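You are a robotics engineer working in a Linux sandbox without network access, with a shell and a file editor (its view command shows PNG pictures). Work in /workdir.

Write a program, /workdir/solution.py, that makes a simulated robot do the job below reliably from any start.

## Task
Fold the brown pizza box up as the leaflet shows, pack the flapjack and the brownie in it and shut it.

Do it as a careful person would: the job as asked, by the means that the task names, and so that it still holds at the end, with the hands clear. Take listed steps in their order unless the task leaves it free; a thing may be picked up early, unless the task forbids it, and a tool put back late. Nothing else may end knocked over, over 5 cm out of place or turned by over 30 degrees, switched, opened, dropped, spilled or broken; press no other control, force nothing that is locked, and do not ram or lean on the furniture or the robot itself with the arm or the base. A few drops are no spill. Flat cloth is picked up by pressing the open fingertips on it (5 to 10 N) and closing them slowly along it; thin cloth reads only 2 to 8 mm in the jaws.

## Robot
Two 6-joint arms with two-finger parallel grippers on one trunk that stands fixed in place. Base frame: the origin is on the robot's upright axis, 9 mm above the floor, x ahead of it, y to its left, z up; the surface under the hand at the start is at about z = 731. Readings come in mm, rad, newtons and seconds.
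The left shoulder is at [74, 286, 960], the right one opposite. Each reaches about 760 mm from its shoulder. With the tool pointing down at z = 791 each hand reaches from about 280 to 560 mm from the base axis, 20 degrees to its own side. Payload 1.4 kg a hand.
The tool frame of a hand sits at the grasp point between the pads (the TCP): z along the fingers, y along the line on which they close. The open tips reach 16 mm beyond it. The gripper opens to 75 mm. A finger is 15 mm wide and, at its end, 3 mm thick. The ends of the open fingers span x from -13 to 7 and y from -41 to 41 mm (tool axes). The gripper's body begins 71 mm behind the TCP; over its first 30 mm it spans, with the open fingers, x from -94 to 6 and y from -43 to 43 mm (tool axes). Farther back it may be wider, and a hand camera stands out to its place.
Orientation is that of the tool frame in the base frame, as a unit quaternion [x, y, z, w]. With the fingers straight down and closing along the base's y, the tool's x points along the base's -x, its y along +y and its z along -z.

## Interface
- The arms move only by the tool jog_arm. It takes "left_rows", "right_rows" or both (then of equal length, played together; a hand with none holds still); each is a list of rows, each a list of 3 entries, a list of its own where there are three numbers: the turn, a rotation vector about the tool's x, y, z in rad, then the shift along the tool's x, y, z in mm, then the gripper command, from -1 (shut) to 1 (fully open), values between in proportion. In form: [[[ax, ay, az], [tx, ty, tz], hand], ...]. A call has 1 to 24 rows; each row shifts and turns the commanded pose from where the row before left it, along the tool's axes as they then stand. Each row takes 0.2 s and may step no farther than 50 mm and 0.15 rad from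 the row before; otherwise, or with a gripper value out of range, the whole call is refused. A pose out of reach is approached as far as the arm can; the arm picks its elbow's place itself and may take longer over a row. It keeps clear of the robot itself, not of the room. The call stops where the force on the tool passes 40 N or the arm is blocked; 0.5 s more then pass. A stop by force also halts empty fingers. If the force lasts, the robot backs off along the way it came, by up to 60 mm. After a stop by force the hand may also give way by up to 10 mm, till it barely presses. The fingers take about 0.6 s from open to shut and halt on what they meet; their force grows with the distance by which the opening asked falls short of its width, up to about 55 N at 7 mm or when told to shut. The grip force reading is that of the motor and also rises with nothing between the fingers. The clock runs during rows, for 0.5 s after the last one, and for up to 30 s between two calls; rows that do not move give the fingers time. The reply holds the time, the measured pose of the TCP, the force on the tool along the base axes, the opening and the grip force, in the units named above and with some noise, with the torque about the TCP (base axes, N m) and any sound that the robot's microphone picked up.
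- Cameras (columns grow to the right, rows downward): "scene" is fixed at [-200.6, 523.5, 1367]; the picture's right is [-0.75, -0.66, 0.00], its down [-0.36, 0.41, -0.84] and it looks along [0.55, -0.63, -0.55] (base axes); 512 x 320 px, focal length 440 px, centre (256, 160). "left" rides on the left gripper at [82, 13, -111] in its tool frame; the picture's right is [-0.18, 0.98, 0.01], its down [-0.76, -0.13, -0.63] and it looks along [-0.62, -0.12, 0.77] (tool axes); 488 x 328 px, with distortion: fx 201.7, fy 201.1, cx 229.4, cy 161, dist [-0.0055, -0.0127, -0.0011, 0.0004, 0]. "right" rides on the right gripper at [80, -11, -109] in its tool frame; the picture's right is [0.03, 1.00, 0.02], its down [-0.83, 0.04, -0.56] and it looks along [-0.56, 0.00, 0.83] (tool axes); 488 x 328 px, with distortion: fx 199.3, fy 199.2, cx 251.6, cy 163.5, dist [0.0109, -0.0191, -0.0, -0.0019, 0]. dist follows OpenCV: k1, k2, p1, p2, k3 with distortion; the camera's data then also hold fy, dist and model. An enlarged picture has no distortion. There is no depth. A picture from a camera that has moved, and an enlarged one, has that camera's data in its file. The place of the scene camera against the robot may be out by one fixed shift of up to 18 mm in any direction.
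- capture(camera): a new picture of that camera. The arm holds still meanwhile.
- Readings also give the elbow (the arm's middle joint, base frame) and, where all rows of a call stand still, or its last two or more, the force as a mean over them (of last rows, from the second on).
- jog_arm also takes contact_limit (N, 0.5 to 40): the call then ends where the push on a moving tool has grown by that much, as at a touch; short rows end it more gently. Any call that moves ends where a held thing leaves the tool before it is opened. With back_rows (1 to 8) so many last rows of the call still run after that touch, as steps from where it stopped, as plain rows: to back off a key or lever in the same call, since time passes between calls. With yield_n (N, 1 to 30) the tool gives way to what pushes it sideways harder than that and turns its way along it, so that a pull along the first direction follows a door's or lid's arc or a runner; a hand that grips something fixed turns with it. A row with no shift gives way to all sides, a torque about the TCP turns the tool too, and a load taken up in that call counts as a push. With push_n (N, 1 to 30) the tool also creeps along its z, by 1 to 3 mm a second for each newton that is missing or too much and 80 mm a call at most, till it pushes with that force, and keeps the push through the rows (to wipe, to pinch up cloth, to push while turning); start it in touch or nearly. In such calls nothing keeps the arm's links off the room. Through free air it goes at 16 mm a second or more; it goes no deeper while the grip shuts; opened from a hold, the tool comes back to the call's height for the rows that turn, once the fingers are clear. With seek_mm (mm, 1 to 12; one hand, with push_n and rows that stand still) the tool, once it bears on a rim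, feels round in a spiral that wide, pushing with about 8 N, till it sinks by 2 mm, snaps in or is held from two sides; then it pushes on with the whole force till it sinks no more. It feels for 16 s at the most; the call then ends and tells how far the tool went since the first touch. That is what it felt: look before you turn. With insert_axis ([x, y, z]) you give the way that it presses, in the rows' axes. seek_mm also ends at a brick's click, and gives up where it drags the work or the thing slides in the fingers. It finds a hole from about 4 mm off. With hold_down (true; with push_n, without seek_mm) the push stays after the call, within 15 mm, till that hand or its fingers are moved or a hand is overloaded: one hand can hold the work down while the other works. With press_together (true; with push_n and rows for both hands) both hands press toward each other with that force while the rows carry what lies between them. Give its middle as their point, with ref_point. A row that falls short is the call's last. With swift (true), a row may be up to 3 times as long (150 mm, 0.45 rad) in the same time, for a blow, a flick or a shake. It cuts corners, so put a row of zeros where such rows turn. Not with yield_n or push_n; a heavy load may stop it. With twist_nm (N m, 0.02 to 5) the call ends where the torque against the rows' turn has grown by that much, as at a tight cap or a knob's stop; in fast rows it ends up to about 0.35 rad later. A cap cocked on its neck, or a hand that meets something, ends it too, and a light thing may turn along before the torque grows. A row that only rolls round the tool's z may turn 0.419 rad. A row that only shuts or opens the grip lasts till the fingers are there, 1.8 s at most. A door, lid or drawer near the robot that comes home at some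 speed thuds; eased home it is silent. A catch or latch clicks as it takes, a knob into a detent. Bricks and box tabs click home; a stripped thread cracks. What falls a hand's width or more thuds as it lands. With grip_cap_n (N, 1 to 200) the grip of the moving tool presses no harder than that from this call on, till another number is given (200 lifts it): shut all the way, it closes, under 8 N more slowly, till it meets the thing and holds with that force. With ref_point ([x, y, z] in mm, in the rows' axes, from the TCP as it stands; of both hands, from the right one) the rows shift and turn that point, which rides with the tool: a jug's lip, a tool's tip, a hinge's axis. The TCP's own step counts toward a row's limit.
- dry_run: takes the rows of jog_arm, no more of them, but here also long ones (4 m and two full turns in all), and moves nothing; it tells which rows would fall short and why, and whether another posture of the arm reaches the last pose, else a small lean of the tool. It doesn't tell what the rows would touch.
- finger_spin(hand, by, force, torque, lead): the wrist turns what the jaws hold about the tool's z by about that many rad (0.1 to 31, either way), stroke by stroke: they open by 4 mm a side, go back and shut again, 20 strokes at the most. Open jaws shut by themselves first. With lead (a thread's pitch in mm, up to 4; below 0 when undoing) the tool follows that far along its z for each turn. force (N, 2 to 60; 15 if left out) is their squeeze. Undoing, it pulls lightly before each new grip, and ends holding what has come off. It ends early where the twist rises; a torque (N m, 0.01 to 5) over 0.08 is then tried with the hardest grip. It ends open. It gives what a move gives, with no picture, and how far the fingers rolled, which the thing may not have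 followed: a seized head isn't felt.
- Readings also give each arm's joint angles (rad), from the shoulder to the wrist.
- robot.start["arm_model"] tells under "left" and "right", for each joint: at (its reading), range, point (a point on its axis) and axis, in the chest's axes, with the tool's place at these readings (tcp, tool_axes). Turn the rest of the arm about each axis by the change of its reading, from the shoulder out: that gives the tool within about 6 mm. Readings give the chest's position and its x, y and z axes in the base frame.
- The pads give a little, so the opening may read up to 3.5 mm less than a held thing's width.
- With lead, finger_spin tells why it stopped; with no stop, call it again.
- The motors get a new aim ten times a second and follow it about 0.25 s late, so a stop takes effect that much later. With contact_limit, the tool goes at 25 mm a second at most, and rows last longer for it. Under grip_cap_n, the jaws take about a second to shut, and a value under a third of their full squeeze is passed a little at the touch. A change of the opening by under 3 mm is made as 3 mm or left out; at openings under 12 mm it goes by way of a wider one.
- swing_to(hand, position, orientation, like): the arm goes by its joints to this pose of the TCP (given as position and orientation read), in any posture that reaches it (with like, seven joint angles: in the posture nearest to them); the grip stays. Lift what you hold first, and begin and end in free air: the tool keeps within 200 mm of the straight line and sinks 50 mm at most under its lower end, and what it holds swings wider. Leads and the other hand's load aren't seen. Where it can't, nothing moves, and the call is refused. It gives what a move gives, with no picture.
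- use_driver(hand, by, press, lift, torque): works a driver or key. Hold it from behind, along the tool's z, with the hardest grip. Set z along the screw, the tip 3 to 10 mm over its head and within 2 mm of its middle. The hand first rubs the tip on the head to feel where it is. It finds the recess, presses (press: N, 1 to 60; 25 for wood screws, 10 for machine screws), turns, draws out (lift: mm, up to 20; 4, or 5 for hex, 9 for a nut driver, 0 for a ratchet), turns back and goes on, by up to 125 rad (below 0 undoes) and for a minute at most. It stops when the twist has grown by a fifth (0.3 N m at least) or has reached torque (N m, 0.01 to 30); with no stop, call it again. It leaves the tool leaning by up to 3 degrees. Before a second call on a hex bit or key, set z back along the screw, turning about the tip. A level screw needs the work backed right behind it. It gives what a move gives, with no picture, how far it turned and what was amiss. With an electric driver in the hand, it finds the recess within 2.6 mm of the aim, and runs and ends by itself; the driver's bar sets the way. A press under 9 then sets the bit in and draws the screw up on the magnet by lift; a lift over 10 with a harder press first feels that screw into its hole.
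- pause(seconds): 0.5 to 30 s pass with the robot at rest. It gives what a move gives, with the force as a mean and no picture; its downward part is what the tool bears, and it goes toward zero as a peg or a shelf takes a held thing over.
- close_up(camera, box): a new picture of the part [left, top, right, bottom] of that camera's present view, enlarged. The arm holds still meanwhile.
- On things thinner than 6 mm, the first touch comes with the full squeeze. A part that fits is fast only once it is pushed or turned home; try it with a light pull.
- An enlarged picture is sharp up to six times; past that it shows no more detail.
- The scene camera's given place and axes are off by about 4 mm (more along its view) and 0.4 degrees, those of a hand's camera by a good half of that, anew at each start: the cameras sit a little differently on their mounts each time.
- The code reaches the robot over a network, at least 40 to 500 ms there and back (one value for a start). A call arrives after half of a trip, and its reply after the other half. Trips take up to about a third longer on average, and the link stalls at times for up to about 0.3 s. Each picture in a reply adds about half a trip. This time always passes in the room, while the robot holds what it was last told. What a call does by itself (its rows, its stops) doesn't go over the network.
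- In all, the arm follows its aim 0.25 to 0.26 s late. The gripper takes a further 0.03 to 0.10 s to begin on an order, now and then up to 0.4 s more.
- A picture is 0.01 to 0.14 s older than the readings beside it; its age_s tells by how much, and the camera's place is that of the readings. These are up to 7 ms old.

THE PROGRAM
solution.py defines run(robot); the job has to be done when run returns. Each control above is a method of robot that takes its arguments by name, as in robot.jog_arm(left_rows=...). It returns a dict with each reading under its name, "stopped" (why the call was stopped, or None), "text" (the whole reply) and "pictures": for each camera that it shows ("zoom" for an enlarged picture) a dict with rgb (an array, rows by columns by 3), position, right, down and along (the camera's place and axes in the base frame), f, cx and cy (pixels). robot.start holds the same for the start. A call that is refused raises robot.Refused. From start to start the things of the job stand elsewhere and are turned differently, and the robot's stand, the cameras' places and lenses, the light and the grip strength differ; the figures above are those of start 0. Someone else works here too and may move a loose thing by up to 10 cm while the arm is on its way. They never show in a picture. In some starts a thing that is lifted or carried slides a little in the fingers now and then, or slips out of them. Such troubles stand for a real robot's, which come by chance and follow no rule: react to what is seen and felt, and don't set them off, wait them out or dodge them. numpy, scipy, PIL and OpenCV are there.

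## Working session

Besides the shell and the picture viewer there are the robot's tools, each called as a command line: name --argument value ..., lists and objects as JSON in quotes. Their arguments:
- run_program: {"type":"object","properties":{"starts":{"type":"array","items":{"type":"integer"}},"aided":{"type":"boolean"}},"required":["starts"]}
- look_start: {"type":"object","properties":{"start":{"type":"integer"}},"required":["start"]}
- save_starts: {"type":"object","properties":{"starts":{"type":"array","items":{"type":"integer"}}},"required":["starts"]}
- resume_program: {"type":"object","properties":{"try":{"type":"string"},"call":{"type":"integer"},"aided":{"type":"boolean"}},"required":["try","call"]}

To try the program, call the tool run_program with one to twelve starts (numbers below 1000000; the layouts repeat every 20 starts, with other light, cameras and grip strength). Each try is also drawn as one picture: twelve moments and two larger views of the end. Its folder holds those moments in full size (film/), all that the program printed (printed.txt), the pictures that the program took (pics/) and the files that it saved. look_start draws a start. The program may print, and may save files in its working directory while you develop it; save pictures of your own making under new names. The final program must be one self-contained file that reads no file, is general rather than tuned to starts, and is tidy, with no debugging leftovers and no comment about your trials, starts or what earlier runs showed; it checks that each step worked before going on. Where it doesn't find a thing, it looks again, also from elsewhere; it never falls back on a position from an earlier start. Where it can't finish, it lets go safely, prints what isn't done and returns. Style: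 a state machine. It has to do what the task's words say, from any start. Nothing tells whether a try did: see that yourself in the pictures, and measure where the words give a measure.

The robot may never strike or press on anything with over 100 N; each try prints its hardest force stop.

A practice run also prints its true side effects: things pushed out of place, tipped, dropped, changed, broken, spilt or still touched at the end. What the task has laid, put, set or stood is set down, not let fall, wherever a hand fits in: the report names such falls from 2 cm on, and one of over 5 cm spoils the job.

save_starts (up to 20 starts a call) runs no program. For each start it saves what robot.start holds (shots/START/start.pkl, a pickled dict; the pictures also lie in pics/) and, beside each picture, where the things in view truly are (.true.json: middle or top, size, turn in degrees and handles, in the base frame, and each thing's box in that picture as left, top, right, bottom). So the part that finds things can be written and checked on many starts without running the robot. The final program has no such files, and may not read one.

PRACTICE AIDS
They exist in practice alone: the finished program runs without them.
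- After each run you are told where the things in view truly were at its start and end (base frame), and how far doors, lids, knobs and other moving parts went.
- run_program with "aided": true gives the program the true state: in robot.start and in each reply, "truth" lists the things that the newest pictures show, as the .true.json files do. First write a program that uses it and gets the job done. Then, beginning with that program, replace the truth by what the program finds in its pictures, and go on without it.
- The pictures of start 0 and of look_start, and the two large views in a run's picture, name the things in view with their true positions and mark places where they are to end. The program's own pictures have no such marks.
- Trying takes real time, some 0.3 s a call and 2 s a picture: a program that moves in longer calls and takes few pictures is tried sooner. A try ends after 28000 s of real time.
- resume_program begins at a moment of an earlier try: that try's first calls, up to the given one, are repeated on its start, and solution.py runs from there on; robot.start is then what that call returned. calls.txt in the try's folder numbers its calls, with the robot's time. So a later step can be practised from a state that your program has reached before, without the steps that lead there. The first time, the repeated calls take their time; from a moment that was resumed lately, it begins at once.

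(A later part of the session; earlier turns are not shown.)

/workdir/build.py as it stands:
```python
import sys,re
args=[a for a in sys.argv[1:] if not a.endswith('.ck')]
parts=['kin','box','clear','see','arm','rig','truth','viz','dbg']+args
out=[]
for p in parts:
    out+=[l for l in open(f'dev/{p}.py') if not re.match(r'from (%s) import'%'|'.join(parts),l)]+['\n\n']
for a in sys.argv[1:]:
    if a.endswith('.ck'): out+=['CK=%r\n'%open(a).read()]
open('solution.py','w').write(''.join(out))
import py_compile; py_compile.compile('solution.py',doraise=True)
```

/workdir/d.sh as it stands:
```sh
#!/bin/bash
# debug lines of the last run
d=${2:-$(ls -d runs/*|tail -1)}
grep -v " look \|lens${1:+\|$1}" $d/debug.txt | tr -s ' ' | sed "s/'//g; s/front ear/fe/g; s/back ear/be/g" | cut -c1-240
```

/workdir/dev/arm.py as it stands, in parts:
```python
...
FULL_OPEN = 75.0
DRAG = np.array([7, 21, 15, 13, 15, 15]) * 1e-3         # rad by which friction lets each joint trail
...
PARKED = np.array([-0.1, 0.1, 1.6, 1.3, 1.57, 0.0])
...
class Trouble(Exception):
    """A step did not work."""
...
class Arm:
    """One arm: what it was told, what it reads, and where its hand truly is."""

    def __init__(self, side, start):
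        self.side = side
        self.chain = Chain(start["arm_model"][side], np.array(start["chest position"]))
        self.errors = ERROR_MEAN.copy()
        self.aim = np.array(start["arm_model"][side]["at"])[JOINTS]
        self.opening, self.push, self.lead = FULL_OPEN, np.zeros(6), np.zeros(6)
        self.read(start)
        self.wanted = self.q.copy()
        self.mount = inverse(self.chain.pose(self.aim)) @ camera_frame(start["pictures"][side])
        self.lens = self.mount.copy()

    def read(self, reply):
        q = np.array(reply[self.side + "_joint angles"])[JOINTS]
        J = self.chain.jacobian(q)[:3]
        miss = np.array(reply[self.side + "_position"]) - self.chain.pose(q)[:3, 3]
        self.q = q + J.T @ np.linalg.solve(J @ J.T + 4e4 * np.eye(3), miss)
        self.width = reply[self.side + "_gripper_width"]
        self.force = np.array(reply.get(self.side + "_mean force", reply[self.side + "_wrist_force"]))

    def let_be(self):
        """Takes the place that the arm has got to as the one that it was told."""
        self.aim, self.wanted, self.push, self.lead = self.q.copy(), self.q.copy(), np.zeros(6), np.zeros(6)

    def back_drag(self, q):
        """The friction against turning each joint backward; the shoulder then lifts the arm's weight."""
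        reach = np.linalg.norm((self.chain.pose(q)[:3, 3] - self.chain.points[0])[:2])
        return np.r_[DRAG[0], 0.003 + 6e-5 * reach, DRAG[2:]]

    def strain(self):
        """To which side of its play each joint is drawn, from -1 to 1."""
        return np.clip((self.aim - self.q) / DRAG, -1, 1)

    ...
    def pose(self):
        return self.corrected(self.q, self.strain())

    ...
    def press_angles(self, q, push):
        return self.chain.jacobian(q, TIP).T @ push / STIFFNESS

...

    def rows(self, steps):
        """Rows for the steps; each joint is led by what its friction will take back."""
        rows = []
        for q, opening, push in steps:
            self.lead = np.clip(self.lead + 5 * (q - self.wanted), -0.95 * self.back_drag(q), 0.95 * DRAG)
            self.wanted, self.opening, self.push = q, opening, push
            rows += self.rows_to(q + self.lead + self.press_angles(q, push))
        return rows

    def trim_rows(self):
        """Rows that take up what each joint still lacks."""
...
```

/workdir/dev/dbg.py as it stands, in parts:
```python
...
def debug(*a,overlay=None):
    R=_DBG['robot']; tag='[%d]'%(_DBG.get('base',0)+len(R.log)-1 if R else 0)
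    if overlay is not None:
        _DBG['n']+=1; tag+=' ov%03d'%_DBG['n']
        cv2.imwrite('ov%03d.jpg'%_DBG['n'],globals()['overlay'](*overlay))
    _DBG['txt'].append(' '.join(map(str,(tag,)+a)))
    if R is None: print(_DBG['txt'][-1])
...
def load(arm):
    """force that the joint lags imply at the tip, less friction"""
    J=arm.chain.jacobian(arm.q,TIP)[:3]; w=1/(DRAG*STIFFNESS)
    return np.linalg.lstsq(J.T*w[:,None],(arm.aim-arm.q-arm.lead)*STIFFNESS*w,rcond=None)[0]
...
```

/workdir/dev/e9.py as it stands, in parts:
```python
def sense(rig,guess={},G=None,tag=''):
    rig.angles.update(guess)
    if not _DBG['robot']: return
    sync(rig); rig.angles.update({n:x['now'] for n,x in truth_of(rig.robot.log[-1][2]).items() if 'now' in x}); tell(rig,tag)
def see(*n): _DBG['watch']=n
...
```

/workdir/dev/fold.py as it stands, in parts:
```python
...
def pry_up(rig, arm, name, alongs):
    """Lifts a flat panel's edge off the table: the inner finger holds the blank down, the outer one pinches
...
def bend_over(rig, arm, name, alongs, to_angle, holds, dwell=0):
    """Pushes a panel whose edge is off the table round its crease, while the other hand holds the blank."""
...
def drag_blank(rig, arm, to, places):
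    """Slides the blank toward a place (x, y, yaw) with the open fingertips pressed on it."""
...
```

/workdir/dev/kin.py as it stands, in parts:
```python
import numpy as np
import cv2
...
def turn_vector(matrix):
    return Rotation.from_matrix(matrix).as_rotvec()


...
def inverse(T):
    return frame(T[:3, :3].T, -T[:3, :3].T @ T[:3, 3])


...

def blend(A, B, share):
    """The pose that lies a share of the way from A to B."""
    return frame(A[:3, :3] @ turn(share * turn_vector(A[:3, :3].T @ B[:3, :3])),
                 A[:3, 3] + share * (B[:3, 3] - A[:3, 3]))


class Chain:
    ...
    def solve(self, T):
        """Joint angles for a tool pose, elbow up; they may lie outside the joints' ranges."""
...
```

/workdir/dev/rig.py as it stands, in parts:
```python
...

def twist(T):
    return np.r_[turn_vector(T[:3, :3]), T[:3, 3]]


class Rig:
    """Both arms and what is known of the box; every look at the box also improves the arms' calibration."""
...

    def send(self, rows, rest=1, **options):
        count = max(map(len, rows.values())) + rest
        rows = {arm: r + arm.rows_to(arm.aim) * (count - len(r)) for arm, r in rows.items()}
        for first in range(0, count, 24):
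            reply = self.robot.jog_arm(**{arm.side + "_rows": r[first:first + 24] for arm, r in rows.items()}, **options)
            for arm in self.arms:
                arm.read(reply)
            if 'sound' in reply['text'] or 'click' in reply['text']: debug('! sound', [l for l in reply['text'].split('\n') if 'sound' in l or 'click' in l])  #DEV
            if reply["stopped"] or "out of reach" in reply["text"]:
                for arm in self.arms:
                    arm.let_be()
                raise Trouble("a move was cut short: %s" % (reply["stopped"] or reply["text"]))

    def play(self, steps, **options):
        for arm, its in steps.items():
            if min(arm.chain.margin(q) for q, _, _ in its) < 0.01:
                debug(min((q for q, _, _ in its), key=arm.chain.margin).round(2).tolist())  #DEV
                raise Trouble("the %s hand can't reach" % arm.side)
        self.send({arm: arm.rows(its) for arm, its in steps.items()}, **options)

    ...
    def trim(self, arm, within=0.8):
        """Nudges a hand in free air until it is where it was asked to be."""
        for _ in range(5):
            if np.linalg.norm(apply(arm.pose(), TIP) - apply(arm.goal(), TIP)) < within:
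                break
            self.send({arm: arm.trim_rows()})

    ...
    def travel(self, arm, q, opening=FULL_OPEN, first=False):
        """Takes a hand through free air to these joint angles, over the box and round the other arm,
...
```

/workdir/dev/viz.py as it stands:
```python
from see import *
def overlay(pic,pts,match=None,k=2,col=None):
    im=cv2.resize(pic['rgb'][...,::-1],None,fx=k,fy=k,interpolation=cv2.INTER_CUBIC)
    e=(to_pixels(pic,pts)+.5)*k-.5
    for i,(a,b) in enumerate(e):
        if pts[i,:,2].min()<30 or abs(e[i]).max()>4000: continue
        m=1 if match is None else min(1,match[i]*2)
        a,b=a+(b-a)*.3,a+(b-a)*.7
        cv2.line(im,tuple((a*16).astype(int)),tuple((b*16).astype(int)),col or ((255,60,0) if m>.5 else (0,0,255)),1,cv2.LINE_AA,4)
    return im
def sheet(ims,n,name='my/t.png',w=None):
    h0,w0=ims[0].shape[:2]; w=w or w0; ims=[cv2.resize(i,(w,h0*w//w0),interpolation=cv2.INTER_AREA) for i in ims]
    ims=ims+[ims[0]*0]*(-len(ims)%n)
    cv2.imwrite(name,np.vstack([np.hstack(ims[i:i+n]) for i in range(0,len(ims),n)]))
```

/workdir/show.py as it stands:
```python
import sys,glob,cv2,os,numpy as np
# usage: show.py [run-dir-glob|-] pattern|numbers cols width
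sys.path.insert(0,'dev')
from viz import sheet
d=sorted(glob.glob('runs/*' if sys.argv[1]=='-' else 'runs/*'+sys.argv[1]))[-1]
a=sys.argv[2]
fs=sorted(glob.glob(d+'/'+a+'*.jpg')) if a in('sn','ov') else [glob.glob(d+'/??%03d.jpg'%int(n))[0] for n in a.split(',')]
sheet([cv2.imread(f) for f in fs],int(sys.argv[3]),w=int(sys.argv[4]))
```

resume_program --try "033_start9" --call 226 --aided true

```text
start 9: the program ran to its end; ended at 591 s after 28 calls; force stops 0; side effects: bake box is still touched; bake box inner is still touched; picture: runs/034_start9/film.png
truly, at the start (base frame, mm): brown pizza box middle [367.0, -165.0, 742.0], turned 173.0 degrees; flapjack middle [423.0, 169.0, 761.0], turned 75.0 degrees; brown pizza box inside top [367.0, -167.0, 744.0], turned 173.0 degrees; brownie middle [338.0, 215.0, 761.0], turned -106.0 degrees; brown pizza box right side middle [257.0, -151.0, 742.0], turned to 0.0 degrees (shut 90.0, open 0.0); brown pizza box right front ear middle [272.0, -35.0, 742.0], turned to -0.0 degrees (shut 90.0, open 0.0); brown pizza box front wall middle [382.0, -50.0, 742.0], turned to -0.0 degrees (shut 90.0, open 0.0); brown pizza box right back ear middle [243.0, -265.0, 742.0], turned to 0.0 degrees (shut 90.0, open 0.0); brown pizza box back wall middle [353.0, -280.0, 742.0], turned to -0.0 degrees (shut 90.0, open 0.0); brown pizza box wall top middle [385.0, -23.0, 742.0], turned to -0.0 degrees (shut 90.0, open 0.0); brown pizza box inner wall middle [388.0, 4.0, 742.0], turned to 0.0 degrees (shut 90.0, open 0.0); brown pizza box left side middle [477.0, -179.0, 742.0], turned to 0.0 degrees (shut 90.0, open 0.0); brown pizza box left front ear middle [492.0, -62.0, 742.0], turned to -0.0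 degrees (shut 90.0, open 0.0); brown pizza box left back ear middle [462.0, -293.0, 742.0], turned to 0.0 degrees (shut 90.0, open 0.0); brown pizza box right lid wing middle [239.0, -380.0, 742.0], turned to 0.0 degrees (shut 90.0, open 0.0); brown pizza box lid middle [339.0, -389.0, 742.0], turned to 0.0 degrees (shut 90.0, open 0.0)
truly, at the end (base frame, mm): brown pizza box middle [369.0, -152.0, 742.0], turned 178.0 degrees; flapjack middle [423.0, 169.0, 761.0], turned 75.0 degrees; brown pizza box inside top [369.0, -153.0, 744.0], turned 178.0 degrees; brownie middle [338.0, 215.0, 761.0], turned -106.0 degrees; brown pizza box front wall middle [371.0, -59.0, 767.0], turned to 88.3 degrees (shut 90.0, open 0.0); brown pizza box inner wall middle [371.0, -76.0, 774.0], turned to 99.1 degrees (shut 90.0, open 0.0); brown pizza box wall top middle [371.0, -62.0, 793.0], turned to 52.1 degrees (shut 90.0, open 0.0); brown pizza box left front ear middle [430.0, -65.0, 768.0], turned to 89.4 degrees (shut 90.0, open 0.0); brown pizza box right front ear middle [313.0, -62.0, 768.0], turned to 89.4 degrees (shut 90.0, open 0.0); brown pizza box back wall middle [365.0, -267.0, 743.0], turned to 0.0 degrees (shut 90.0, open 0.0); brown pizza box left back ear middle [427.0, -246.0, 768.0], turned to 80.7 degrees (shut 90.0, open 0.0); brown pizza box right back ear middle [304.0, -245.0, 768.0], turned to 75.2 degrees (shut 90.0, open 0.0); brown pizza box left side middle [456.0, -154.0, 767.0], turned to 86.7 degrees (shut 90.0, open 0.0); brown pizza box right side middle [281.0, -149.0, 767.0], turned to 86.7 degrees (shut 90.0, open 0.0); brown pizza box lid middle [362.0, -378.0, 743.0], turned to -0.0 degrees (shut 90.0, open 0.0); brown pizza box left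 lid wing middle [462.0, -384.0, 743.0], turned to 0.0 degrees (shut 90.0, open 0.0)
truly, parts that move: brown pizza box right side turns from 90 (shut) to 0 (open) degrees: 0 at the start, 0 to 87 on the way, 86.7 at the end; brown pizza box right front ear turns from 90 (shut) to 0 (open) degrees: -0 at the start, -0 to 140 on the way, 89.4 at the end; brown pizza box front wall turns from 90 (shut) to 0 (open) degrees: -0 at the start, -0 to 100.3 on the way, 88.3 at the end; brown pizza box right back ear turns from 90 (shut) to 0 (open) degrees: 0 at the start, 0 to 75.3 on the way, 75.2 at the end; brown pizza box back wall turns from 90 (shut) to 0 (open) degrees: -0 at the start, -0 to -0 on the way, 0 at the end; brown pizza box wall top turns from 90 (shut) to 0 (open) degrees: -0 at the start, -0.1 to 53 on the way, 52.1 at the end; brown pizza box inner wall turns from 90 (shut) to 0 (open) degrees: 0 at the start, 0 to 100.5 on the way, 99.1 at the end; brown pizza box left side turns from 90 (shut) to 0 (open) degrees: 0 at the start, 0 to 87 on the way, 86.7 at the end
```

```bash
cd /workdir && ./d.sh | sed 's/be[+-]: [0-9]*,* *//g'; python3 show.py - sn 2 512
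```

```text
[227] sn001 box [-1.9 7. 0.5] 5.8 tilt 0 {inner: 20, top: 24, front: 63, fe+: 81, fe-: 82, side-: 73, side+: 72}
[227] box [-1.9 7. 0.5] 5.8 tilt 0 {inner: 20, top: 24, front: 63, fe+: 81, fe-: 82, side-: 73, side+: 72}
[228] box [-0.7 12.3 0.6] 5.3 tilt 0 {inner: 18, top: 21, front: 51, fe-: 82, fe+: 81, side-: 73, side+: 72}
[228] ! choose left ((front, 0, -10, 1, 24), ((0, -50), -65, 0, 1)) 8.1 3 30
[234] follow 0 [2. 0.5 0. ] [-1.4 -3.4 0.9] 74 25 20 72 73 84 84 g0.0
[235] follow 1 [1.6 0.2 0.1] [ 1.6 -1.5 0.8] 80 32 25 72 73 86 86 g0.0
[236] follow 2 [2.2 0.1 0.2] [2.3 3. 0.6] 87 35 30 73 74 98 97 g0.1
[237] follow 3 [2.7 0.4 0.2] [ 8.2 4.8 -0.8] 92 36 33 75 76 107 106 g0.2
[238] follow 3 [3.7 0.9 0.1] [ 7. 5.1 -0.4] 92 37 33 75 76 107 106 g0.1
[239] follow 3 [4.6 1.6 0.1] [ 5.9 5.4 -0.3] 92 37 35 76 76 108 106 g0.1
[240] follow 3 [5.4 2.3 0.1] [4.3 5.3 0.3] 92 38 36 76 76 108 107 g0.0
[241] follow 4 [6. 2.5 0.1] [12.9 2.9 0.4] 92 38 40 77 78 110 109 g0.3
[242] follow 4 [7.2 2.5 0.1] [11.5 2.8 0.8] 93 38 42 78 78 111 109 g0.0
[243] follow 4 [8.2 2.5 0.2] [9.9 2.6 1.2] 92 38 43 78 79 111 110 g0.0
[244] follow 4 [9.2 2.5 0.3] [8.3 2.8 1.4] 93 38 46 79 79 112 110 g0.1
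[245] follow 4 [9.9 2.5 0.4] [4.3 3. 1.7] 92 39 53 81 81 112 110 g0.0
[246] follow 5 [10.4 2.5 0.6] [12.1 -2.7 0.7] 92 36 57 82 82 111 109 g0.0
[247] follow 5 [11.3 1.6 0.7] [ 9.6 -2.7 1.9] 91 36 59 82 82 111 109 g0.0
[248] follow 5 [12.1 0.8 0.8] [ 8.3 -2.5 2.3] 91 36 60 83 83 111 109 g0.0
[249] follow 5 [12.8 -0. 1. ] [ 9. -2.3 1.4] 91 36 62 83 83 111 108 g0.0
[250] follow 5 [13.5 -0.8 1.2] [ 6.5 -1.9 2.7] 91 36 63 84 84 111 109 g0.1
[251] follow 5 [14. -1.4 1.4] [ 5.9 -1.3 2.4] 91 35 65 85 85 111 109 g0.1
[252] sn002 box [-0.5 12.6 0.3] 5.4 tilt 0 {top: 35, inner: 66, front: 92, fe+: 111, fe-: 109, side+: 85, side-: 85}
[253] ! a move was cut short: stopped in row 2 (left hand): the held thing left the tool; the commanded pose is now the measured one
[254] sn003 box [-0.5 13.3 0.4] 5.4 tilt 0 {front: 88, inner: 99, top: 52, fe+: 89, fe-: 89, side+: 87, side-: 87}
```

```bash
cd /workdir && python3 - <<'E'
import pickle
L=pickle.load(open('/workdir/runs/034_start9/log.pkl','rb'))
for i,(n,k,r) in enumerate(L):
    if i>22: print(i,n,{a:len(b) if isinstance(b,list) else b for a,b in k.items()},r.get('left_wrist_force'),r.get('right_wrist_force'),r.get('left_gripper_width'),r.get('left_gripper_force'),r.get('stopped'))
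print(L[-2][2]['text'][-400:])
E
```

```text
23 jog_arm {'left_rows': 2} [-3.5, -4.8, 18.8] [0.5, -2.7, 20.7] 42.0 8.8 None
24 jog_arm {'left_rows': 2} [-1.6, -6.1, 17.5] [0.2, -1.2, 21.5] 42.0 8.0 None
25 jog_arm {'left_rows': 2} [-3.9, -5.2, 18.5] [0.0, -2.1, 20.0] 42.0 9.0 None
26 close_up {'camera': 'scene', 'box': 4} None None None None None
27 jog_arm {'left_rows': 9} [4.9, -6.2, 1.3] [0.6, 0.3, 2.2] 37.8 0.7 stopped in row 2 (left hand): the held thing left the tool; the commanded pose is now the measured one
28 close_up {'camera': 'scene', 'box': 4} None None None None None
ht_gripper_force: 0.1
right_joint angles: [0.155, 0.559, 0.0, 2.073, 0.531, 1.573, 1.438]
right_elbow: [218.0, -275.1, 1184.0]
left joints allow a turn about the tool's z of: [2.967, -1.222]
chest position: [-0.2, -0.1, 960.1]
chest axes: [[1.0, 0.0, 0.0001], [0.0, 1.0, 0.0], [-0.0001, 0.0, 1.0]]
stopped in row 2 (left hand): the held thing left the tool; the commanded pose is now the measured one
```

View /workdir/my/t.png

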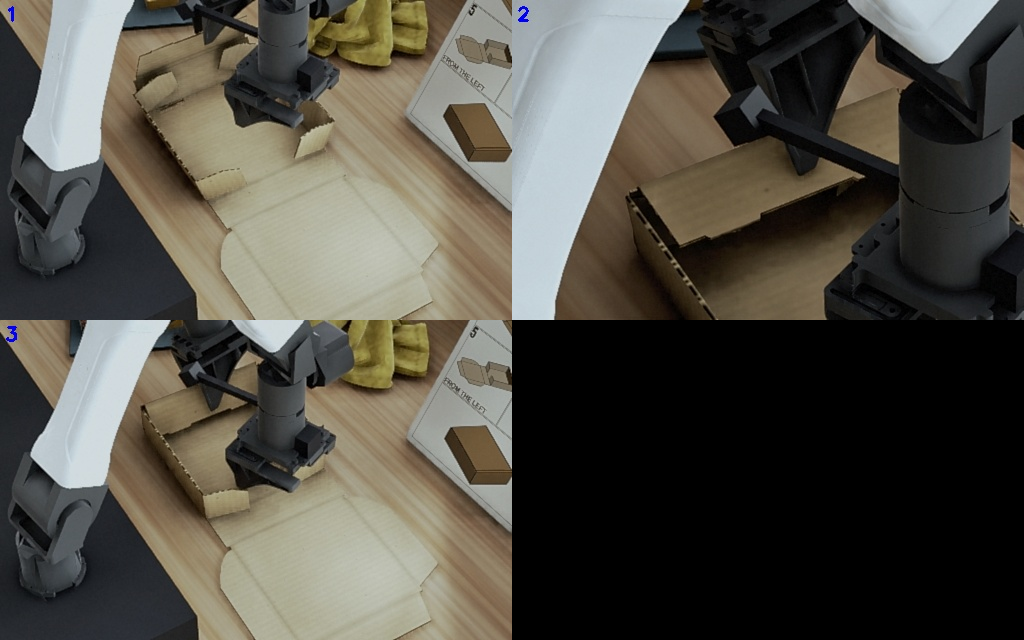

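```bash
cd /workdir; python3 - <<'E'
p='/workdir/dev/arm.py'; s=open(p).read()
a=s.index("    def rows(self, steps):")
s=s[:a]+'''    def aims(self, steps):
        """What to tell the joints and the fingers for these steps; each joint is led by what friction takes back."""
        aims = []
        for q, opening, push in steps:
            self.lead = np.clip(self.lead + 5 * (q - self.wanted), -0.95 * self.back_drag(q), 0.95 * DRAG)
            self.wanted, self.opening, self.push = q, opening, push
            aims.append((q + self.lead + self.press_angles(q, push), opening))
        return aims

    def trimmed_aim(self):
        """An aim that takes up what each joint still lacks."""
        lack = self.wanted - self.q + self.errors[16:22] * self.strain()
        drag = np.where(lack > 0, DRAG, self.back_drag(self.q))
        lead = np.sign(lack) * np.clip((self.aim - self.q) * np.sign(lack), 0.75 * drag, 1.6 * drag)
        self.lead = np.where(np.abs(lack) > 0.0012, lead, self.aim - self.wanted)
        return self.wanted + self.lead, self.opening

    def spaced(self, aims):
        """The aims within the joints' ranges, with more between those that lie over a row apart."""
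        spaced, A = [], self.chain.pose(self.aim)
        for aim, opening in aims:
            aim = np.clip(aim, self.chain.limits[:, 0] + 0.015, self.chain.limits[:, 1] - 0.015)
            B = self.chain.pose(aim)
            spin, shift = np.linalg.norm(twist(inverse(A) @ B).reshape(2, 3), axis=1)
            count = int(max(shift / 48, spin / 0.145)) + 1
            spaced += [(self.chain.solve(blend(A, B, i / count)), opening) for i in range(1, count)] + [(aim, opening)]
            A = B
        return spaced

    def row(self, aim, opening):
        step = twist(inverse(self.chain.pose(self.aim)) @ self.chain.pose(aim))
        self.aim = aim
        return [step[:3].tolist(), step[3:].tolist(), float(np.clip(2 * opening / FULL_OPEN - 1, -1, 1))]
'''
s=s.replace("self.read(start)\n","self.holding = False\n        self.read(start)\n")
open(p,'w').write(s)
p='/workdir/dev/kin.py'; s=open(p).read()
s=s.replace("def blend(",'''def twist(T):
    return np.r_[turn_vector(T[:3, :3]), T[:3, 3]]


def blend(''').replace("import numpy as np","import re\nimport numpy as np")
open(p,'w').write(s)
p='/workdir/dev/rig.py'; s=open(p).read()
s=s.replace('''def twist(T):
    return np.r_[turn_vector(T[:3, :3]), T[:3, 3]]


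''','')
a=s.index("    def send("); b=s.index("    def play(")
s=s[:a]+'''    def send(self, aims, rest=1, **options):
        """Plays the arms' aims together, and some rows of rest. Card that springs away from a finger stops
        the robot as a lost load would; the move then goes on from there."""
        aims = {arm: arm.spaced(its) for arm, its in aims.items()}
        count = max(map(len, aims.values())) + rest
        aims = {arm: its + its[-1:] * (count - len(its)) for arm, its in aims.items()}
        for first in range(0, count, 24):
            rows = {arm.side + "_rows": [arm.row(*aim) for aim in its[first:first + 24]] for arm, its in aims.items()}
            reply = self.robot.jog_arm(**rows, **options)
            for arm in self.arms:
                arm.read(reply)
            if 'sound' in reply['text'] or 'click' in reply['text']: debug('! sound', [l for l in reply['text'].split('\\n') if 'sound' in l or 'click' in l])  #DEV
            stopped = reply["stopped"] or ""
            if "left the tool" in stopped and not (self.left.holding or self.right.holding):
                debug('!', stopped[:60])  #DEV
                row = re.search(r"row (\\d+)", stopped)
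                done = first + (int(row[1]) - 1 if row else 0)
                remaining = {arm: aims[arm][done:] if arm in aims else [(arm.aim, arm.opening)] for arm in self.arms}
                for arm in self.arms:
                    arm.aim = arm.q.copy()
                return self.send(remaining, **options)
            if stopped or "out of reach" in reply["text"]:
                for arm in self.arms:
                    arm.let_be()
                raise Trouble("a move was cut short: %s" % (stopped or "out of reach"))

'''+s[b:]
s=s.replace("arm.rows(its)","arm.aims(its)").replace("arm.trim_rows()","[arm.trimmed_aim()]")
open(p,'w').write(s)
p='/workdir/mock.py'; s=open(p).read()
s=s.replace("    S=[g[","    for a,r in rows.items(): a.aim=r[-1][0]\n    S=[g[")
open(p,'w').write(s)
p='/workdir/dev/e9.py'; s=open(p).read()
s=s.replace("STEPS=","""def s_wingfar(rig):
    L,R=rig.arms; see('wing+','lid','back'); rig.travel(L,PARKED)
    drag_blank(rig,R,(385,-100,0),[(0,-70)]); sense(rig)
    pry_up(rig,R,'wing+',(0,-20)); sense(rig,{'wing+':18})
    bend_over(rig,R,'wing+',(0,-20,-35),170,[(-45,-215),(-45,-190)],25); sense(rig,{'wing+':90})
def s_wingnear(rig):
    L,R=rig.arms; see('wing-','lid','back'); rig.travel(L,PARKED)
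    pry_up(rig,R,'wing-',(0,-20)); sense(rig,{'wing-':18})
    bend_over(rig,R,'wing-',(0,-20,-35),170,[(20,-200),(10,-175)]); sense(rig,{'wing-':90})
def s_flap(rig):
    L,R=rig.arms; see('flap','lid','back'); rig.travel(L,PARKED)
    pry_up(rig,R,'flap',(0,)); sense(rig,{'flap':18})
    bend_over(rig,R,'flap',(0,25),170,[(-25,-215),(-25,-190)]); sense(rig,{'flap':90})
STEPS=""").replace("s_roll]","s_roll,s_wingfar,s_wingnear,s_flap]")
open(p,'w').write(s)
E
python3 build.py fold e9 runs/033_start9/s_front.ck && python3 mock.py 9 | uniq | tail -13
```

```text
[0] ! choose left (('front', 0, -10, 1, 24), ((0, -50), -65, 0, 1)) 13.0 1 30
[0] ! choose right ((0, -70), -90, 0, 1) 1.7
[0] ! choose right ('wing+', 0, 0, 1, 0) 0.0
[0] ! choose right (('wing+', 0, 0, 1, 5), ((-45, -215), 115, 50, -1)) 10.4 75 4Traceback (most recent call last):
  File "/workdir/mock.py", line 24, in <module>
    try: g['main'](Mock(int(i))); print(i,'ok',N[0]*.2,'s')
         ~~~~~~~~~^^^^^^^^^^^^^^
  File "solution.py", line 1384, in main
    try: STEPS[i](rig)
         ~~~~~~~~^^^^^
  File "solution.py", line 1368, in s_wingfar
    bend_over(rig,R,'wing+',(0,-20,-35),170,[(-45,-215),(-45,-190)],25); sense(rig,{'wing+':90})
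    ~~~~~~~~~^^^^^^^^^^^^^^^^^^^^^^^^^^^^^^^^^^^^^^^^^^^^^^^^^^^^^^^^^^
  File "solution.py", line 1189, in bend_over
    if dwell: rig.robot.pause(seconds=dwell)  #DEV
              ^^^^^^^^^^^^^^^
AttributeError: 'NoneType' object has no attribute 'pause'
```

```bash
cd /workdir && sed -i 's/if dwell: rig.robot.pause/if dwell and rig.robot: rig.robot.pause/' dev/fold.py && sed -i "s/(385,-100,0)/(368,-92,0)/; s/(0,-20,-35),170,\[(-45,-215),(-45,-190)\]/(25,0),170,[(-45,-195),(-45,-175)]/; s/(0,-20,-35),170,\[(20,-200),(10,-175)\]/(25,0,-20),170,[(35,-180),(15,-170)]/; s/\[(-25,-215),(-25,-190)\]/[(-35,-200),(-35,-185)]/" dev/e9.py; python3 build.py fold e9 runs/033_start9/s_front.ck && python3 mock.py 9 | uniq | tail -13
```

```text
[0] ! choose left (('front', 0, -10, 1, 24), ((0, -50), -65, 0, 1)) 13.0 1 30
[0] ! choose right ((0, -70), -90, 0, -1) 0.0
[0] ! choose right ('wing+', 0, 0, 1, 0) 0.0
[0] ! choose right (('wing+', 0, -10, 1, 12), ((-45, -175), 90, 40, -1)) 1.9 58 9
[0] ! choose right ('wing-', 0, -20, -1, 0) 0.9
[0] ! choose right (('wing-', -20, 0, -1, 12), ((35, -180), 115, 50, -1)) 11.4 89 5
[0] ! choose right ('flap', 0, 0, -1, 0) 0.1
[0] ! choose right (('flap', 0, 0, -1, 12), ((-35, -200), 90, 50, -1)) 11.3 21 3
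9 ok 162.8 s
```

resume_program --try "033_start9" --call 226 --aided true

```text
start 9: the program crashed; ended at 593 s after 28 calls; force stops 0; side effects: bake box is still touched; bake box front is still touched; bake box inner is still touched; picture: runs/035_start9/film.png
truly, at the start (base frame, mm): brown pizza box middle [367.0, -165.0, 742.0], turned 173.0 degrees; flapjack middle [423.0, 169.0, 761.0], turned 75.0 degrees; brown pizza box inside top [367.0, -167.0, 744.0], turned 173.0 degrees; brownie middle [338.0, 215.0, 761.0], turned -106.0 degrees; brown pizza box right side middle [257.0, -151.0, 742.0], turned to 0.0 degrees (shut 90.0, open 0.0); brown pizza box right front ear middle [272.0, -35.0, 742.0], turned to -0.0 degrees (shut 90.0, open 0.0); brown pizza box front wall middle [382.0, -50.0, 742.0], turned to -0.0 degrees (shut 90.0, open 0.0); brown pizza box right back ear middle [243.0, -265.0, 742.0], turned to 0.0 degrees (shut 90.0, open 0.0); brown pizza box back wall middle [353.0, -280.0, 742.0], turned to -0.0 degrees (shut 90.0, open 0.0); brown pizza box wall top middle [385.0, -23.0, 742.0], turned to -0.0 degrees (shut 90.0, open 0.0); brown pizza box inner wall middle [388.0, 4.0, 742.0], turned to 0.0 degrees (shut 90.0, open 0.0); brown pizza box left side middle [477.0, -179.0, 742.0], turned to 0.0 degrees (shut 90.0, open 0.0); brown pizza box left front ear middle [492.0, -62.0, 742.0], turned to -0.0 degrees (shut 90.0, open 0.0); brown pizza box left back ear middle [462.0, -293.0, 742.0], turned to 0.0 degrees (shut 90.0, open 0.0); brown pizza box right lid wing middle [239.0, -380.0, 742.0], turned to 0.0 degrees (shut 90.0, open 0.0); brown pizza box lid middle [339.0, -389.0, 742.0],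 turned to 0.0 degrees (shut 90.0, open 0.0)
truly, at the end (base frame, mm): brown pizza box middle [369.0, -149.0, 742.0], turned 178.0 degrees; flapjack middle [423.0, 169.0, 761.0], turned 75.0 degrees; brown pizza box inside top [369.0, -151.0, 744.0], turned 178.0 degrees; brownie middle [338.0, 215.0, 761.0], turned -106.0 degrees; brown pizza box inner wall middle [371.0, -73.0, 774.0], turned to 104.8 degrees (shut 90.0, open 0.0); brown pizza box front wall middle [371.0, -57.0, 767.0], turned to 88.8 degrees (shut 90.0, open 0.0); brown pizza box wall top middle [371.0, -59.0, 793.0], turned to 47.4 degrees (shut 90.0, open 0.0); brown pizza box left front ear middle [430.0, -63.0, 768.0], turned to 89.5 degrees (shut 90.0, open 0.0); brown pizza box right front ear middle [312.0, -59.0, 768.0], turned to 89.5 degrees (shut 90.0, open 0.0); brown pizza box back wall middle [365.0, -265.0, 743.0], turned to 0.0 degrees (shut 90.0, open 0.0); brown pizza box left back ear middle [427.0, -244.0, 768.0], turned to 80.7 degrees (shut 90.0, open 0.0); brown pizza box right back ear middle [304.0, -243.0, 768.0], turned to 75.2 degrees (shut 90.0, open 0.0); brown pizza box right side middle [281.0, -147.0, 767.0], turned to 86.3 degrees (shut 90.0, open 0.0); brown pizza box left side middle [457.0, -152.0, 767.0], turned to 86.3 degrees (shut 90.0, open 0.0); brown pizza box lid middle [362.0, -376.0, 743.0], turned to -0.1 degrees (shut 90.0, open 0.0); brown pizza box right lid wing middle [261.0, -376.0, 743.0], turned to 0.0 degrees (shut 90.0, open 0.0)
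truly, parts that move: brown pizza box right side turns from 90 (shut) to 0 (open) degrees: 0 at the start, 0 to 88.6 on the way, 86.3 at the end; brown pizza box right front ear turns from 90 (shut) to 0 (open) degrees: -0 at the start, -0 to 109.3 on the way, 89.5 at the end; brown pizza box front wall turns from 90 (shut) to 0 (open) degrees: -0 at the start, -0 to 92.2 on the way, 88.8 at the end; brown pizza box right back ear turns from 90 (shut) to 0 (open) degrees: 0 at the start, 0 to 75.2 on the way, 75.2 at the end; brown pizza box back wall turns from 90 (shut) to 0 (open) degrees: -0 at the start, -0 to 0.1 on the way, 0 at the end; brown pizza box wall top turns from 90 (shut) to 0 (open) degrees: -0 at the start, -0 to 56.5 on the way, 47.4 at the end; brown pizza box inner wall turns from 90 (shut) to 0 (open) degrees: 0 at the start, 0 to 105.4 on the way, 104.8 at the end; brown pizza box left side turns from 90 (shut) to 0 (open) degrees: 0 at the start, 0 to 88.6 on the way, 86.3 at the end
Traceback (most recent call last):
  File "solution.py", line 959, in run
    try: main(robot)
         ~~~~^^^^^^^
  File "solution.py", line 1384, in main
    try: STEPS[i](rig)
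         ~~~~~~~~^^^^^
  File "solution.py", line 1363, in s_roll
    roll_inner(rig,L); sense(rig,{'front':90,'top':90,'inner':90,'side+':88,'side-':88,'front ear+':90,'front ear-':90})
    ~~~~~~~~~~^^^^^^^
  File "solution.py", line 1324, in roll_inner
    rig.go(arm, way)
    ~~~~~~^^^^^^^^^^
  File "solution.py", line 634, in go
    self.play({arm: arm.lines(ways)}, **options)
    ~~~~~~~~~^^^^^^^^^^^^^^^^^^^^^^^^^^^^^^^^^^^
  File "solution.py", line 631, in play
    self.send({arm: arm.aims(its) for arm, its in steps.items()}, **options)
    ~~~~~~~~~^^^^^^^^^^^^^^^^^^^^^^^^^^^^^^^^^^^^^^^^^^^^^^^^^^^^^^^^^^^^^^^
  File "solution.py", line 613, in send
    if "left the tool" in stopped and not (self.left.holding or self.right.holding):
                                           ^^^^^^^^^^^^^^^^^
AttributeError: 'Arm' object has no attribute 'holding'
```

```bash
cd /workdir && ./d.sh | sed 's/be[+-]: [0-9]*,* *//g' | tail -n +20; python3 show.py - sn 3 420
```

```text
[249] follow 5 [12.8 0.6 0.5] [ 7. -2.9 2.4] 90 35 64 83 83 108 106 g0.0
[250] follow 5 [13.4 -0.4 0.7] [ 7.3 -2.2 1.7] 90 35 65 84 84 108 106 g0.0
[251] follow 5 [14. -1.1 0.9] [-24.8 -0.9 1.9] 88 56 105 89 89 90 90 g0.1
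[252] sn002 box [-0.7 15.4 0.3] 5.5 tilt 0 {front: 89, inner: 105, top: 56, fe+: 90, fe-: 90, side-: 89, side+: 89}
[253] pinch box [-0.7 15.5 0.3] 5.5 tilt 0 {inner: 95, front: 87, top: 46, fe+: 89, fe-: 89, side-: 86, side+: 86} tip [ 4.8 78.6 19.9] err [-0.1 -0.2 -4.5] F [-6.2 5.6 2.1] lag [ 5. 28. -12. 40. 28. 8.] w 34.0
```

```bash
cd /workdir && python3 - <<'E'
p='/workdir/dev/arm.py'; s=open(p).read()
s=s.replace("self.holding = False\n        self.read(start)\n","self.read(start)\n").replace('''truly is."""
''','''truly is."""

    holding = False
''')
open(p,'w').write(s)
E
python3 build.py fold e9 runs/033_start9/s_front.ck; grep -n "holding = False" solution.py
```

```text
455:    holding = False
```

resume_program --try "033_start9" --call 226 --aided true

```text
start 9: the program ran to its end; ended at 924 s after 165 calls; force stops 0; side effects: none; picture: runs/036_start9/film.png
truly, at the start (base frame, mm): brown pizza box middle [367.0, -165.0, 742.0], turned 173.0 degrees; flapjack middle [423.0, 169.0, 761.0], turned 75.0 degrees; brown pizza box inside top [367.0, -167.0, 744.0], turned 173.0 degrees; brownie middle [338.0, 215.0, 761.0], turned -106.0 degrees; brown pizza box right side middle [257.0, -151.0, 742.0], turned to 0.0 degrees (shut 90.0, open 0.0); brown pizza box right front ear middle [272.0, -35.0, 742.0], turned to -0.0 degrees (shut 90.0, open 0.0); brown pizza box front wall middle [382.0, -50.0, 742.0], turned to -0.0 degrees (shut 90.0, open 0.0); brown pizza box right back ear middle [243.0, -265.0, 742.0], turned to 0.0 degrees (shut 90.0, open 0.0); brown pizza box back wall middle [353.0, -280.0, 742.0], turned to -0.0 degrees (shut 90.0, open 0.0); brown pizza box wall top middle [385.0, -23.0,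 742.0], turned to -0.0 degrees (shut 90.0, open 0.0); brown pizza box inner wall middle [388.0, 4.0, 742.0], turned to 0.0 degrees (shut 90.0, open 0.0); brown pizza box left side middle [477.0, -179.0, 742.0], turned to 0.0 degrees (shut 90.0, open 0.0); brown pizza box left front ear middle [492.0, -62.0, 742.0], turned to -0.0 degrees (shut 90.0, open 0.0); brown pizza box left back ear middle [462.0, -293.0, 742.0], turned to 0.0 degrees (shut 90.0, open 0.0); brown pizza box right lid wing middle [239.0, -380.0, 742.0], turned to 0.0 degrees (shut 90.0, open 0.0); brown pizza box lid middle [339.0, -389.0, 742.0], turned to 0.0 degrees (shut 90.0, open 0.0)
truly, at the end (base frame, mm): brown pizza box middle [369.0, -100.0, 743.0], turned 179.0 degrees; flapjack middle [423.0, 169.0, 761.0], turned 75.0 degrees; brown pizza box inside top [369.0, -102.0, 744.0], turned 179.0 degrees; brownie middle [338.0, 215.0, 761.0], turned -106.0 degrees; brown pizza box lid flap middle [362.0, -412.0, 762.0], turned to 92.4 degrees (shut 90.0, open 0.0); brown pizza box lid middle [364.0, -326.0, 742.0], turned to 0.0 degrees (shut 90.0, open 0.0); brown pizza box right back ear middle [300.0, -194.0, 772.0], turned to 75.0 degrees (shut 90.0, open 0.0); brown pizza box right lid wing middle [263.0, -327.0, 743.0], turned to 2.0 degrees (shut 90.0, open 0.0); brown pizza box back wall middle [366.0, -216.0, 743.0], turned to -0.0 degrees (shut 90.0, open 0.0); brown pizza box left lid wing middle [442.0, -331.0, 761.0], turned to 103.5 degrees (shut 90.0, open 0.0); brown pizza box left back ear middle [434.0, -194.0, 772.0], turned to 80.7 degrees (shut 90.0, open 0.0); brown pizza box right side middle [277.0, -98.0, 766.0], turned to 75.9 degrees (shut 90.0, open 0.0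); brown pizza box left side middle [462.0, -102.0, 766.0], turned to 75.3 degrees (shut 90.0, open 0.0); brown pizza box right front ear middle [307.0, -6.0, 773.0], turned to 81.6 degrees (shut 90.0, open 0.0); brown pizza box inner wall middle [371.0, -3.0, 799.0], turned to 69.2 degrees (shut 90.0, open 0.0); brown pizza box front wall middle [371.0, 5.0, 763.0], turned to 56.4 degrees (shut 90.0, open 0.0)
truly, parts that move: brown pizza box right side turns from 90 (shut) to 0 (open) degrees: 0 at the start, 0 to 87.8 on the way, 75.9 at the end; brown pizza box right front ear turns from 90 (shut) to 0 (open) degrees: -0 at the start, -0 to 110.4 on the way, 81.6 at the end; brown pizza box front wall turns from 90 (shut) to 0 (open) degrees: -0 at the start, -0 to 92.7 on the way, 56.4 at the end; brown pizza box right back ear turns from 90 (shut) to 0 (open) degrees: 0 at the start, 0 to 75.2 on the way, 75 at the end; brown pizza box back wall turns from 90 (shut) to 0 (open) degrees: -0 at the start, -0.1 to -0 on the way, -0 at the end; brown pizza box wall top turns from 90 (shut) to 0 (open) degrees: -0 at the start, -0 to 57.7 on the way, 30.3 at the end; brown pizza box inner wall turns from 90 (shut) to 0 (open) degrees: 0 at the start, 0 to 121.7 on the way, 69.2 at the end; brown pizza box left side turns from 90 (shut) to 0 (open) degrees: 0 at the start, 0 to 87.8 on the way, 75.3 at the end
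```

```bash
cd /workdir && ./d.sh | sed 's/be[+-]: [0-9]*,* *//g' | tail -n +20; python3 show.py - sn 3 420
```

```text
[251] follow 5 [12.6 0.8 0.9] [ 8.1 -2.6 1.9] 90 35 62 83 83 110 108 g0.1
[252] follow 5 [13.3 -0. 1.1] [ 6.4 -2.2 2.6] 90 35 64 84 84 110 108 g0.0
[253] follow 5 [13.8 -0.7 1.3] [ 7. -1.4 1.1] 90 32 70 85 84 109 107 g0.1
[254] ! stopped in row 1 (left hand): the held thing left the tool; 
[255] follow 5 [14.4 -1.2 1.4] [-27.5 -0.9 2. ] 89 56 106 88 88 89 89 g0.0
[256] sn002 box [-0.1 16.4 0.2] 5.3 tilt 0 {front: 89, inner: 106, top: 57, fe+: 89, fe-: 89, side-: 88, side+: 88}
[257] pinch box [-0.2 16.7 0.3] 5.3 tilt 0 {inner: 95, front: 87, top: 47, fe+: 89, fe-: 89, side-: 87, side+: 87} tip [ 4.7 81.2 20.4] err [-0.2 2.4 -4. ] F [-6.3 4.8 2.3] lag [ 4. 29. -5. 21. 11. 2.] w 34.2
[258] pinch box [-0.1 16.7 0.3] 5.3 tilt 0 {inner: 105, front: 89, top: 48, fe+: 90, fe-: 90, side-: 86, side+: 86} tip [ 4.8 82.2 18.4] err [-0.1 1.6 -1.7] F [-7.2 9.7 2.6] lag [ 15. 28. -25. -15. -5. 12.] w 25.6
[259] ! stopped in row 4 (left hand): the held thing left the tool; 
[260] pinch box [-0.1 16.7 0.3] 5.3 tilt 0 {inner: 114, front: 90, top: 50, fe+: 90, fe-: 90, side-: 87, side+: 87} tip [ 4.9 84.5 18.8] err [-0. -0. 0.9] F [-1.7 4.9 1.8] lag [ 14. 17. -12. -54. -26. 15.] w 18.4
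[261] pinched box [-0.1 16.7 0.3] 5.3 tilt 0 {inner: 122, front: 91, top: 58, fe+: 90, fe-: 90, side-: 88, side+: 88} tip [ 4. 88. 18.5] err [-1. -0. 0.5] F [ 7. -7.1 0.3] lag [ -3. -20. -0. -43. -26. -6.] w 8.4
[262] sn003 box [-0.1 16.7 0.3] 5.3 tilt 0 {inner: 122, front: 91, top: 58, fe+: 90, fe-: 90, side-: 88, side+: 88}
[265] box [-0.1 16.6 0.7] 5.3 tilt 0 {inner: 70, top: 30, front: 58, fe+: 81, fe-: 82, side-: 76, side+: 76}
[266] sn004 box [-0.1 16.6 0.7] 5.3 tilt 0 {inner: 70, top: 30, front: 58, fe+: 81, fe-: 82, side-: 76, side+: 76}
[266] checkpoint s_roll call 266
[267] ! choose right ((0, -70), -90, 0, -1) 0.0
[272] box [-3.8 59.6 0.7] 6.8 tilt 0 {side-: 76, side+: 75, inner: 69, fe-: 82, fe+: 81, front: 57, top: 30}
[272] ! choose right (wing+, 0, 0, 1, 0) 0.0
[282] pry wing+ 68.8
[284] box [-4.3 59.6 0.6] 6.2 tilt 0 {wing+: 18, side+: 75, side-: 76}
[284] ! choose right ((wing+, 0, 0, 1, 5), ((-45, -175), 140, 40, -1)) 10.6 57 4
[294] follow 0 [5.1 3. 0. ] [-3.4 -1.8 -0.6] 26 0 -0 g2.3
[295] follow 1 [ 4.1 2.9 -0.1] [-1.7 -1.5 -0.6] 39 0 -0 g3.2
[296] follow 2 [ 3.8 2.7 -0.2] [ 4.7 -1.7 -0.8] 45 0 -0 g3.1
[297] follow 3 [ 4.4 2.5 -0.2] [ 7.8 -1.7 -0.6] 57 0 -0 g3.3
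[298] follow 3 [ 5.1 2.3 -0.3] [ 6.8 -1.4 -0.9] 58 0 -0 g3.0
[299] follow 3 [ 5.8 2. -0.4] [ 5.7 -1.3 -0.8] 59 0 -0 g2.6
[300] follow 3 [ 6.3 1.8 -0.5] [ 1.6 -0.3 -1. ] 65 0 -0 g3.0
[301] follow 4 [ 6.4 1.8 -0.6] [-2.1 -0.1 -0.8] 87 0 -0 g3.0
[302] follow 5 [ 6.3 1.7 -0.7] [ 2. 0.1 -0.9] 94 0 -0 g2.7
[303] follow 6 [ 6.4 1.8 -0.9] [ 5.1 -0.4 -0.6] 105 0 -0 g2.6
[304] follow 6 [ 6.8 1.7 -0.9] [-4.1 0.8 -1.4] 127 0 -0 g2.7
[305] follow 7 [ 6.5 1.9 -1.1] [-2.9 0.9 -1.1] 142 0 -0 g1.3
[306] follow 8 [ 6.2 2. -1.3] [-1.5 0.2 -0.7] 158 0 -0 g1.4
[307] follow 9 [ 6. 2. -1.3] [ 0.1 -1.2 -1.3] 172 0 -0 g0.1
[307] bent wing+ 172 0 -0 g0.1
[311] box [-4.9 59.4 0.6] 6.2 tilt 0 {wing+: 104, side-: 76, side+: 75, fe-: 82, inner: 69}
[312] sn005 box [-4.9 59.4 0.6] 6.2 tilt 0 {wing+: 104, side-: 76, side+: 75, fe-: 82, inner: 69}
[312] checkpoint s_wingfar call 312
[314] ! choose right (wing-, 0, -20, -1, 0) 0.9
[323] pry wing- 65.2
[325] box [-5.7 60.4 0.6] 5.8 tilt 0 {wing-: 2, wing+: 104, side-: 76, side+: 75, fe-: 82, inner: 69}
[325] ! choose right ((wing-, -20, 0, -1, 12), ((35, -180), 115, 50, -1)) 11.4 89 3
[336] follow 0 [5.1 3. 0. ] [-15.8 -26.5 11.9] 2 0 -0 g0.0
[337] follow 0 [3. 0.3 1.4] [-13.8 -19.5 7.7] 2 0 -0 g0.1
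[338] follow 1 [3. 0. 2.] [-5.9 -6. -1.5] 2 0 -0 g0.0
[339] follow 2 [3. 0. 1.8] [-11.7 -5.8 0.3] 2 0 -0 g0.0
[340] follow 3 [3. 0. 1.8] [-17.7 -3.5 1.4] 2 0 -0 g0.2
[341] follow 4 [3. 0. 2.] [-18.3 -0.1 0.5] 2 0 -0 g0.2
[342] follow 5 [3. 0. 2.] [-15.3 4.4 -0.8] 2 0 -0 g0.1
[343] follow 6 [3. 2.3 1.9] [-7.3 1.4 -0.5] 2 0 -0 g0.0
[344] follow 7 [3. 2.6 1.8] [-3.8 -1.5 -0.6] 2 0 -0 g0.0
[345] follow 8 [3. 2.4 1.8] [ 0.5 -7.7 -2. ] 2 0 -0 g0.0
[346] follow 8 [3.1 1.6 1.5] [-0.6 -4.4 -0.1] 2 0 -0 g0.0
[347] follow 9 [3. 1.2 1.5] [ 0.4 -11. -3.6] 2 0 -0 g0.0
[348] follow 9 [3.2 0.3 1. ] [-2.3 -2.5 1.1] 2 0 -0 g0.0
[349] follow 10 [3. 0.1 1.1] [-2. -6.5 -0.3] 2 0 -0 g0.0
[349] bent wing- 2 0 -0 g0.0
[352] box [-6. 60.2 0.6] 5.9 tilt 0 {wing+: 104, wing-: 2, side+: 75, side-: 76, inner: 69, fe+: 81, fe-: 82}
[353] sn006 box [-6. 60.2 0.6] 5.9 tilt 0 {wing+: 104, wing-: 2, side+: 75, side-: 76, inner: 69, fe+: 81, fe-: 82}
[353] checkpoint s_wingnear call 353
[355] ! choose right (flap, 0, 0, -1, 0) 0.1
[364] pry flap 62.4
[366] box [-6.5 64.5 0.6] 5.9 tilt 0 {flap: 19, wing+: 104, wing-: 2, side-: 76, side+: 75, top: 30}
[366] ! choose right ((flap, 0, 0, -1, 12), ((-35, -200), 90, 50, -1)) 11.3 21 2
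[378] follow 0 [5.1 3. 0. ] [-3.6 -4.7 -6.4] 24 0 -0 g2.1
[379] follow 1 [ 4.1 2.3 -0.5] [ 0.5 -4. -6.1] 32 0 -0 g2.1
[380] follow 2 [ 4.2 1.6 -1.1] [-0.2 -2.1 -6.2] 49 0 -0 g2.2
[381] follow 3 [ 4.2 1. -1.6] [-2. -1.9 -4. ] 68 0 -0 g1.4
[382] follow 4 [ 3.9 0.4 -1.9] [ 1.8 -2. -2.2] 78 0 -0 g2.0
[383] follow 5 [ 4.2 0. -2. ] [ 1.9 -1.4 -2. ] 94 0 -0 g2.1
[384] follow 6 [ 4.4 0. -2. ] [ 3.3 -1.4 -1.6] 107 0 -0 g1.3
[385] follow 7 [ 5. 0. -2.] [ 1.8 -2.7 -0.2] 128 0 -0 g0.6
[386] follow 8 [ 5.4 0. -2. ] [-0.2 -2.5 -0.4] 153 0 -0 g0.2
[387] follow 9 [ 5.3 0. -2. ] [-0.3 -2.6 -0.4] 172 0 -0 g0.2
[387] bent flap 172 0 -0 g0.2
[390] box [-6.5 64.5 0.6] 5.9 tilt 0 {flap: 92, wing-: 2, wing+: 104, side-: 76, side+: 75, fe-: 82, inner: 69, front: 56}
[391] sn007 box [-6.5 64.5 0.6] 5.9 tilt 0 {flap: 92, wing-: 2, wing+: 104, side-: 76, side+: 75, fe-: 82, inner: 69, front: 56}
[391] checkpoint s_flap call 391
```

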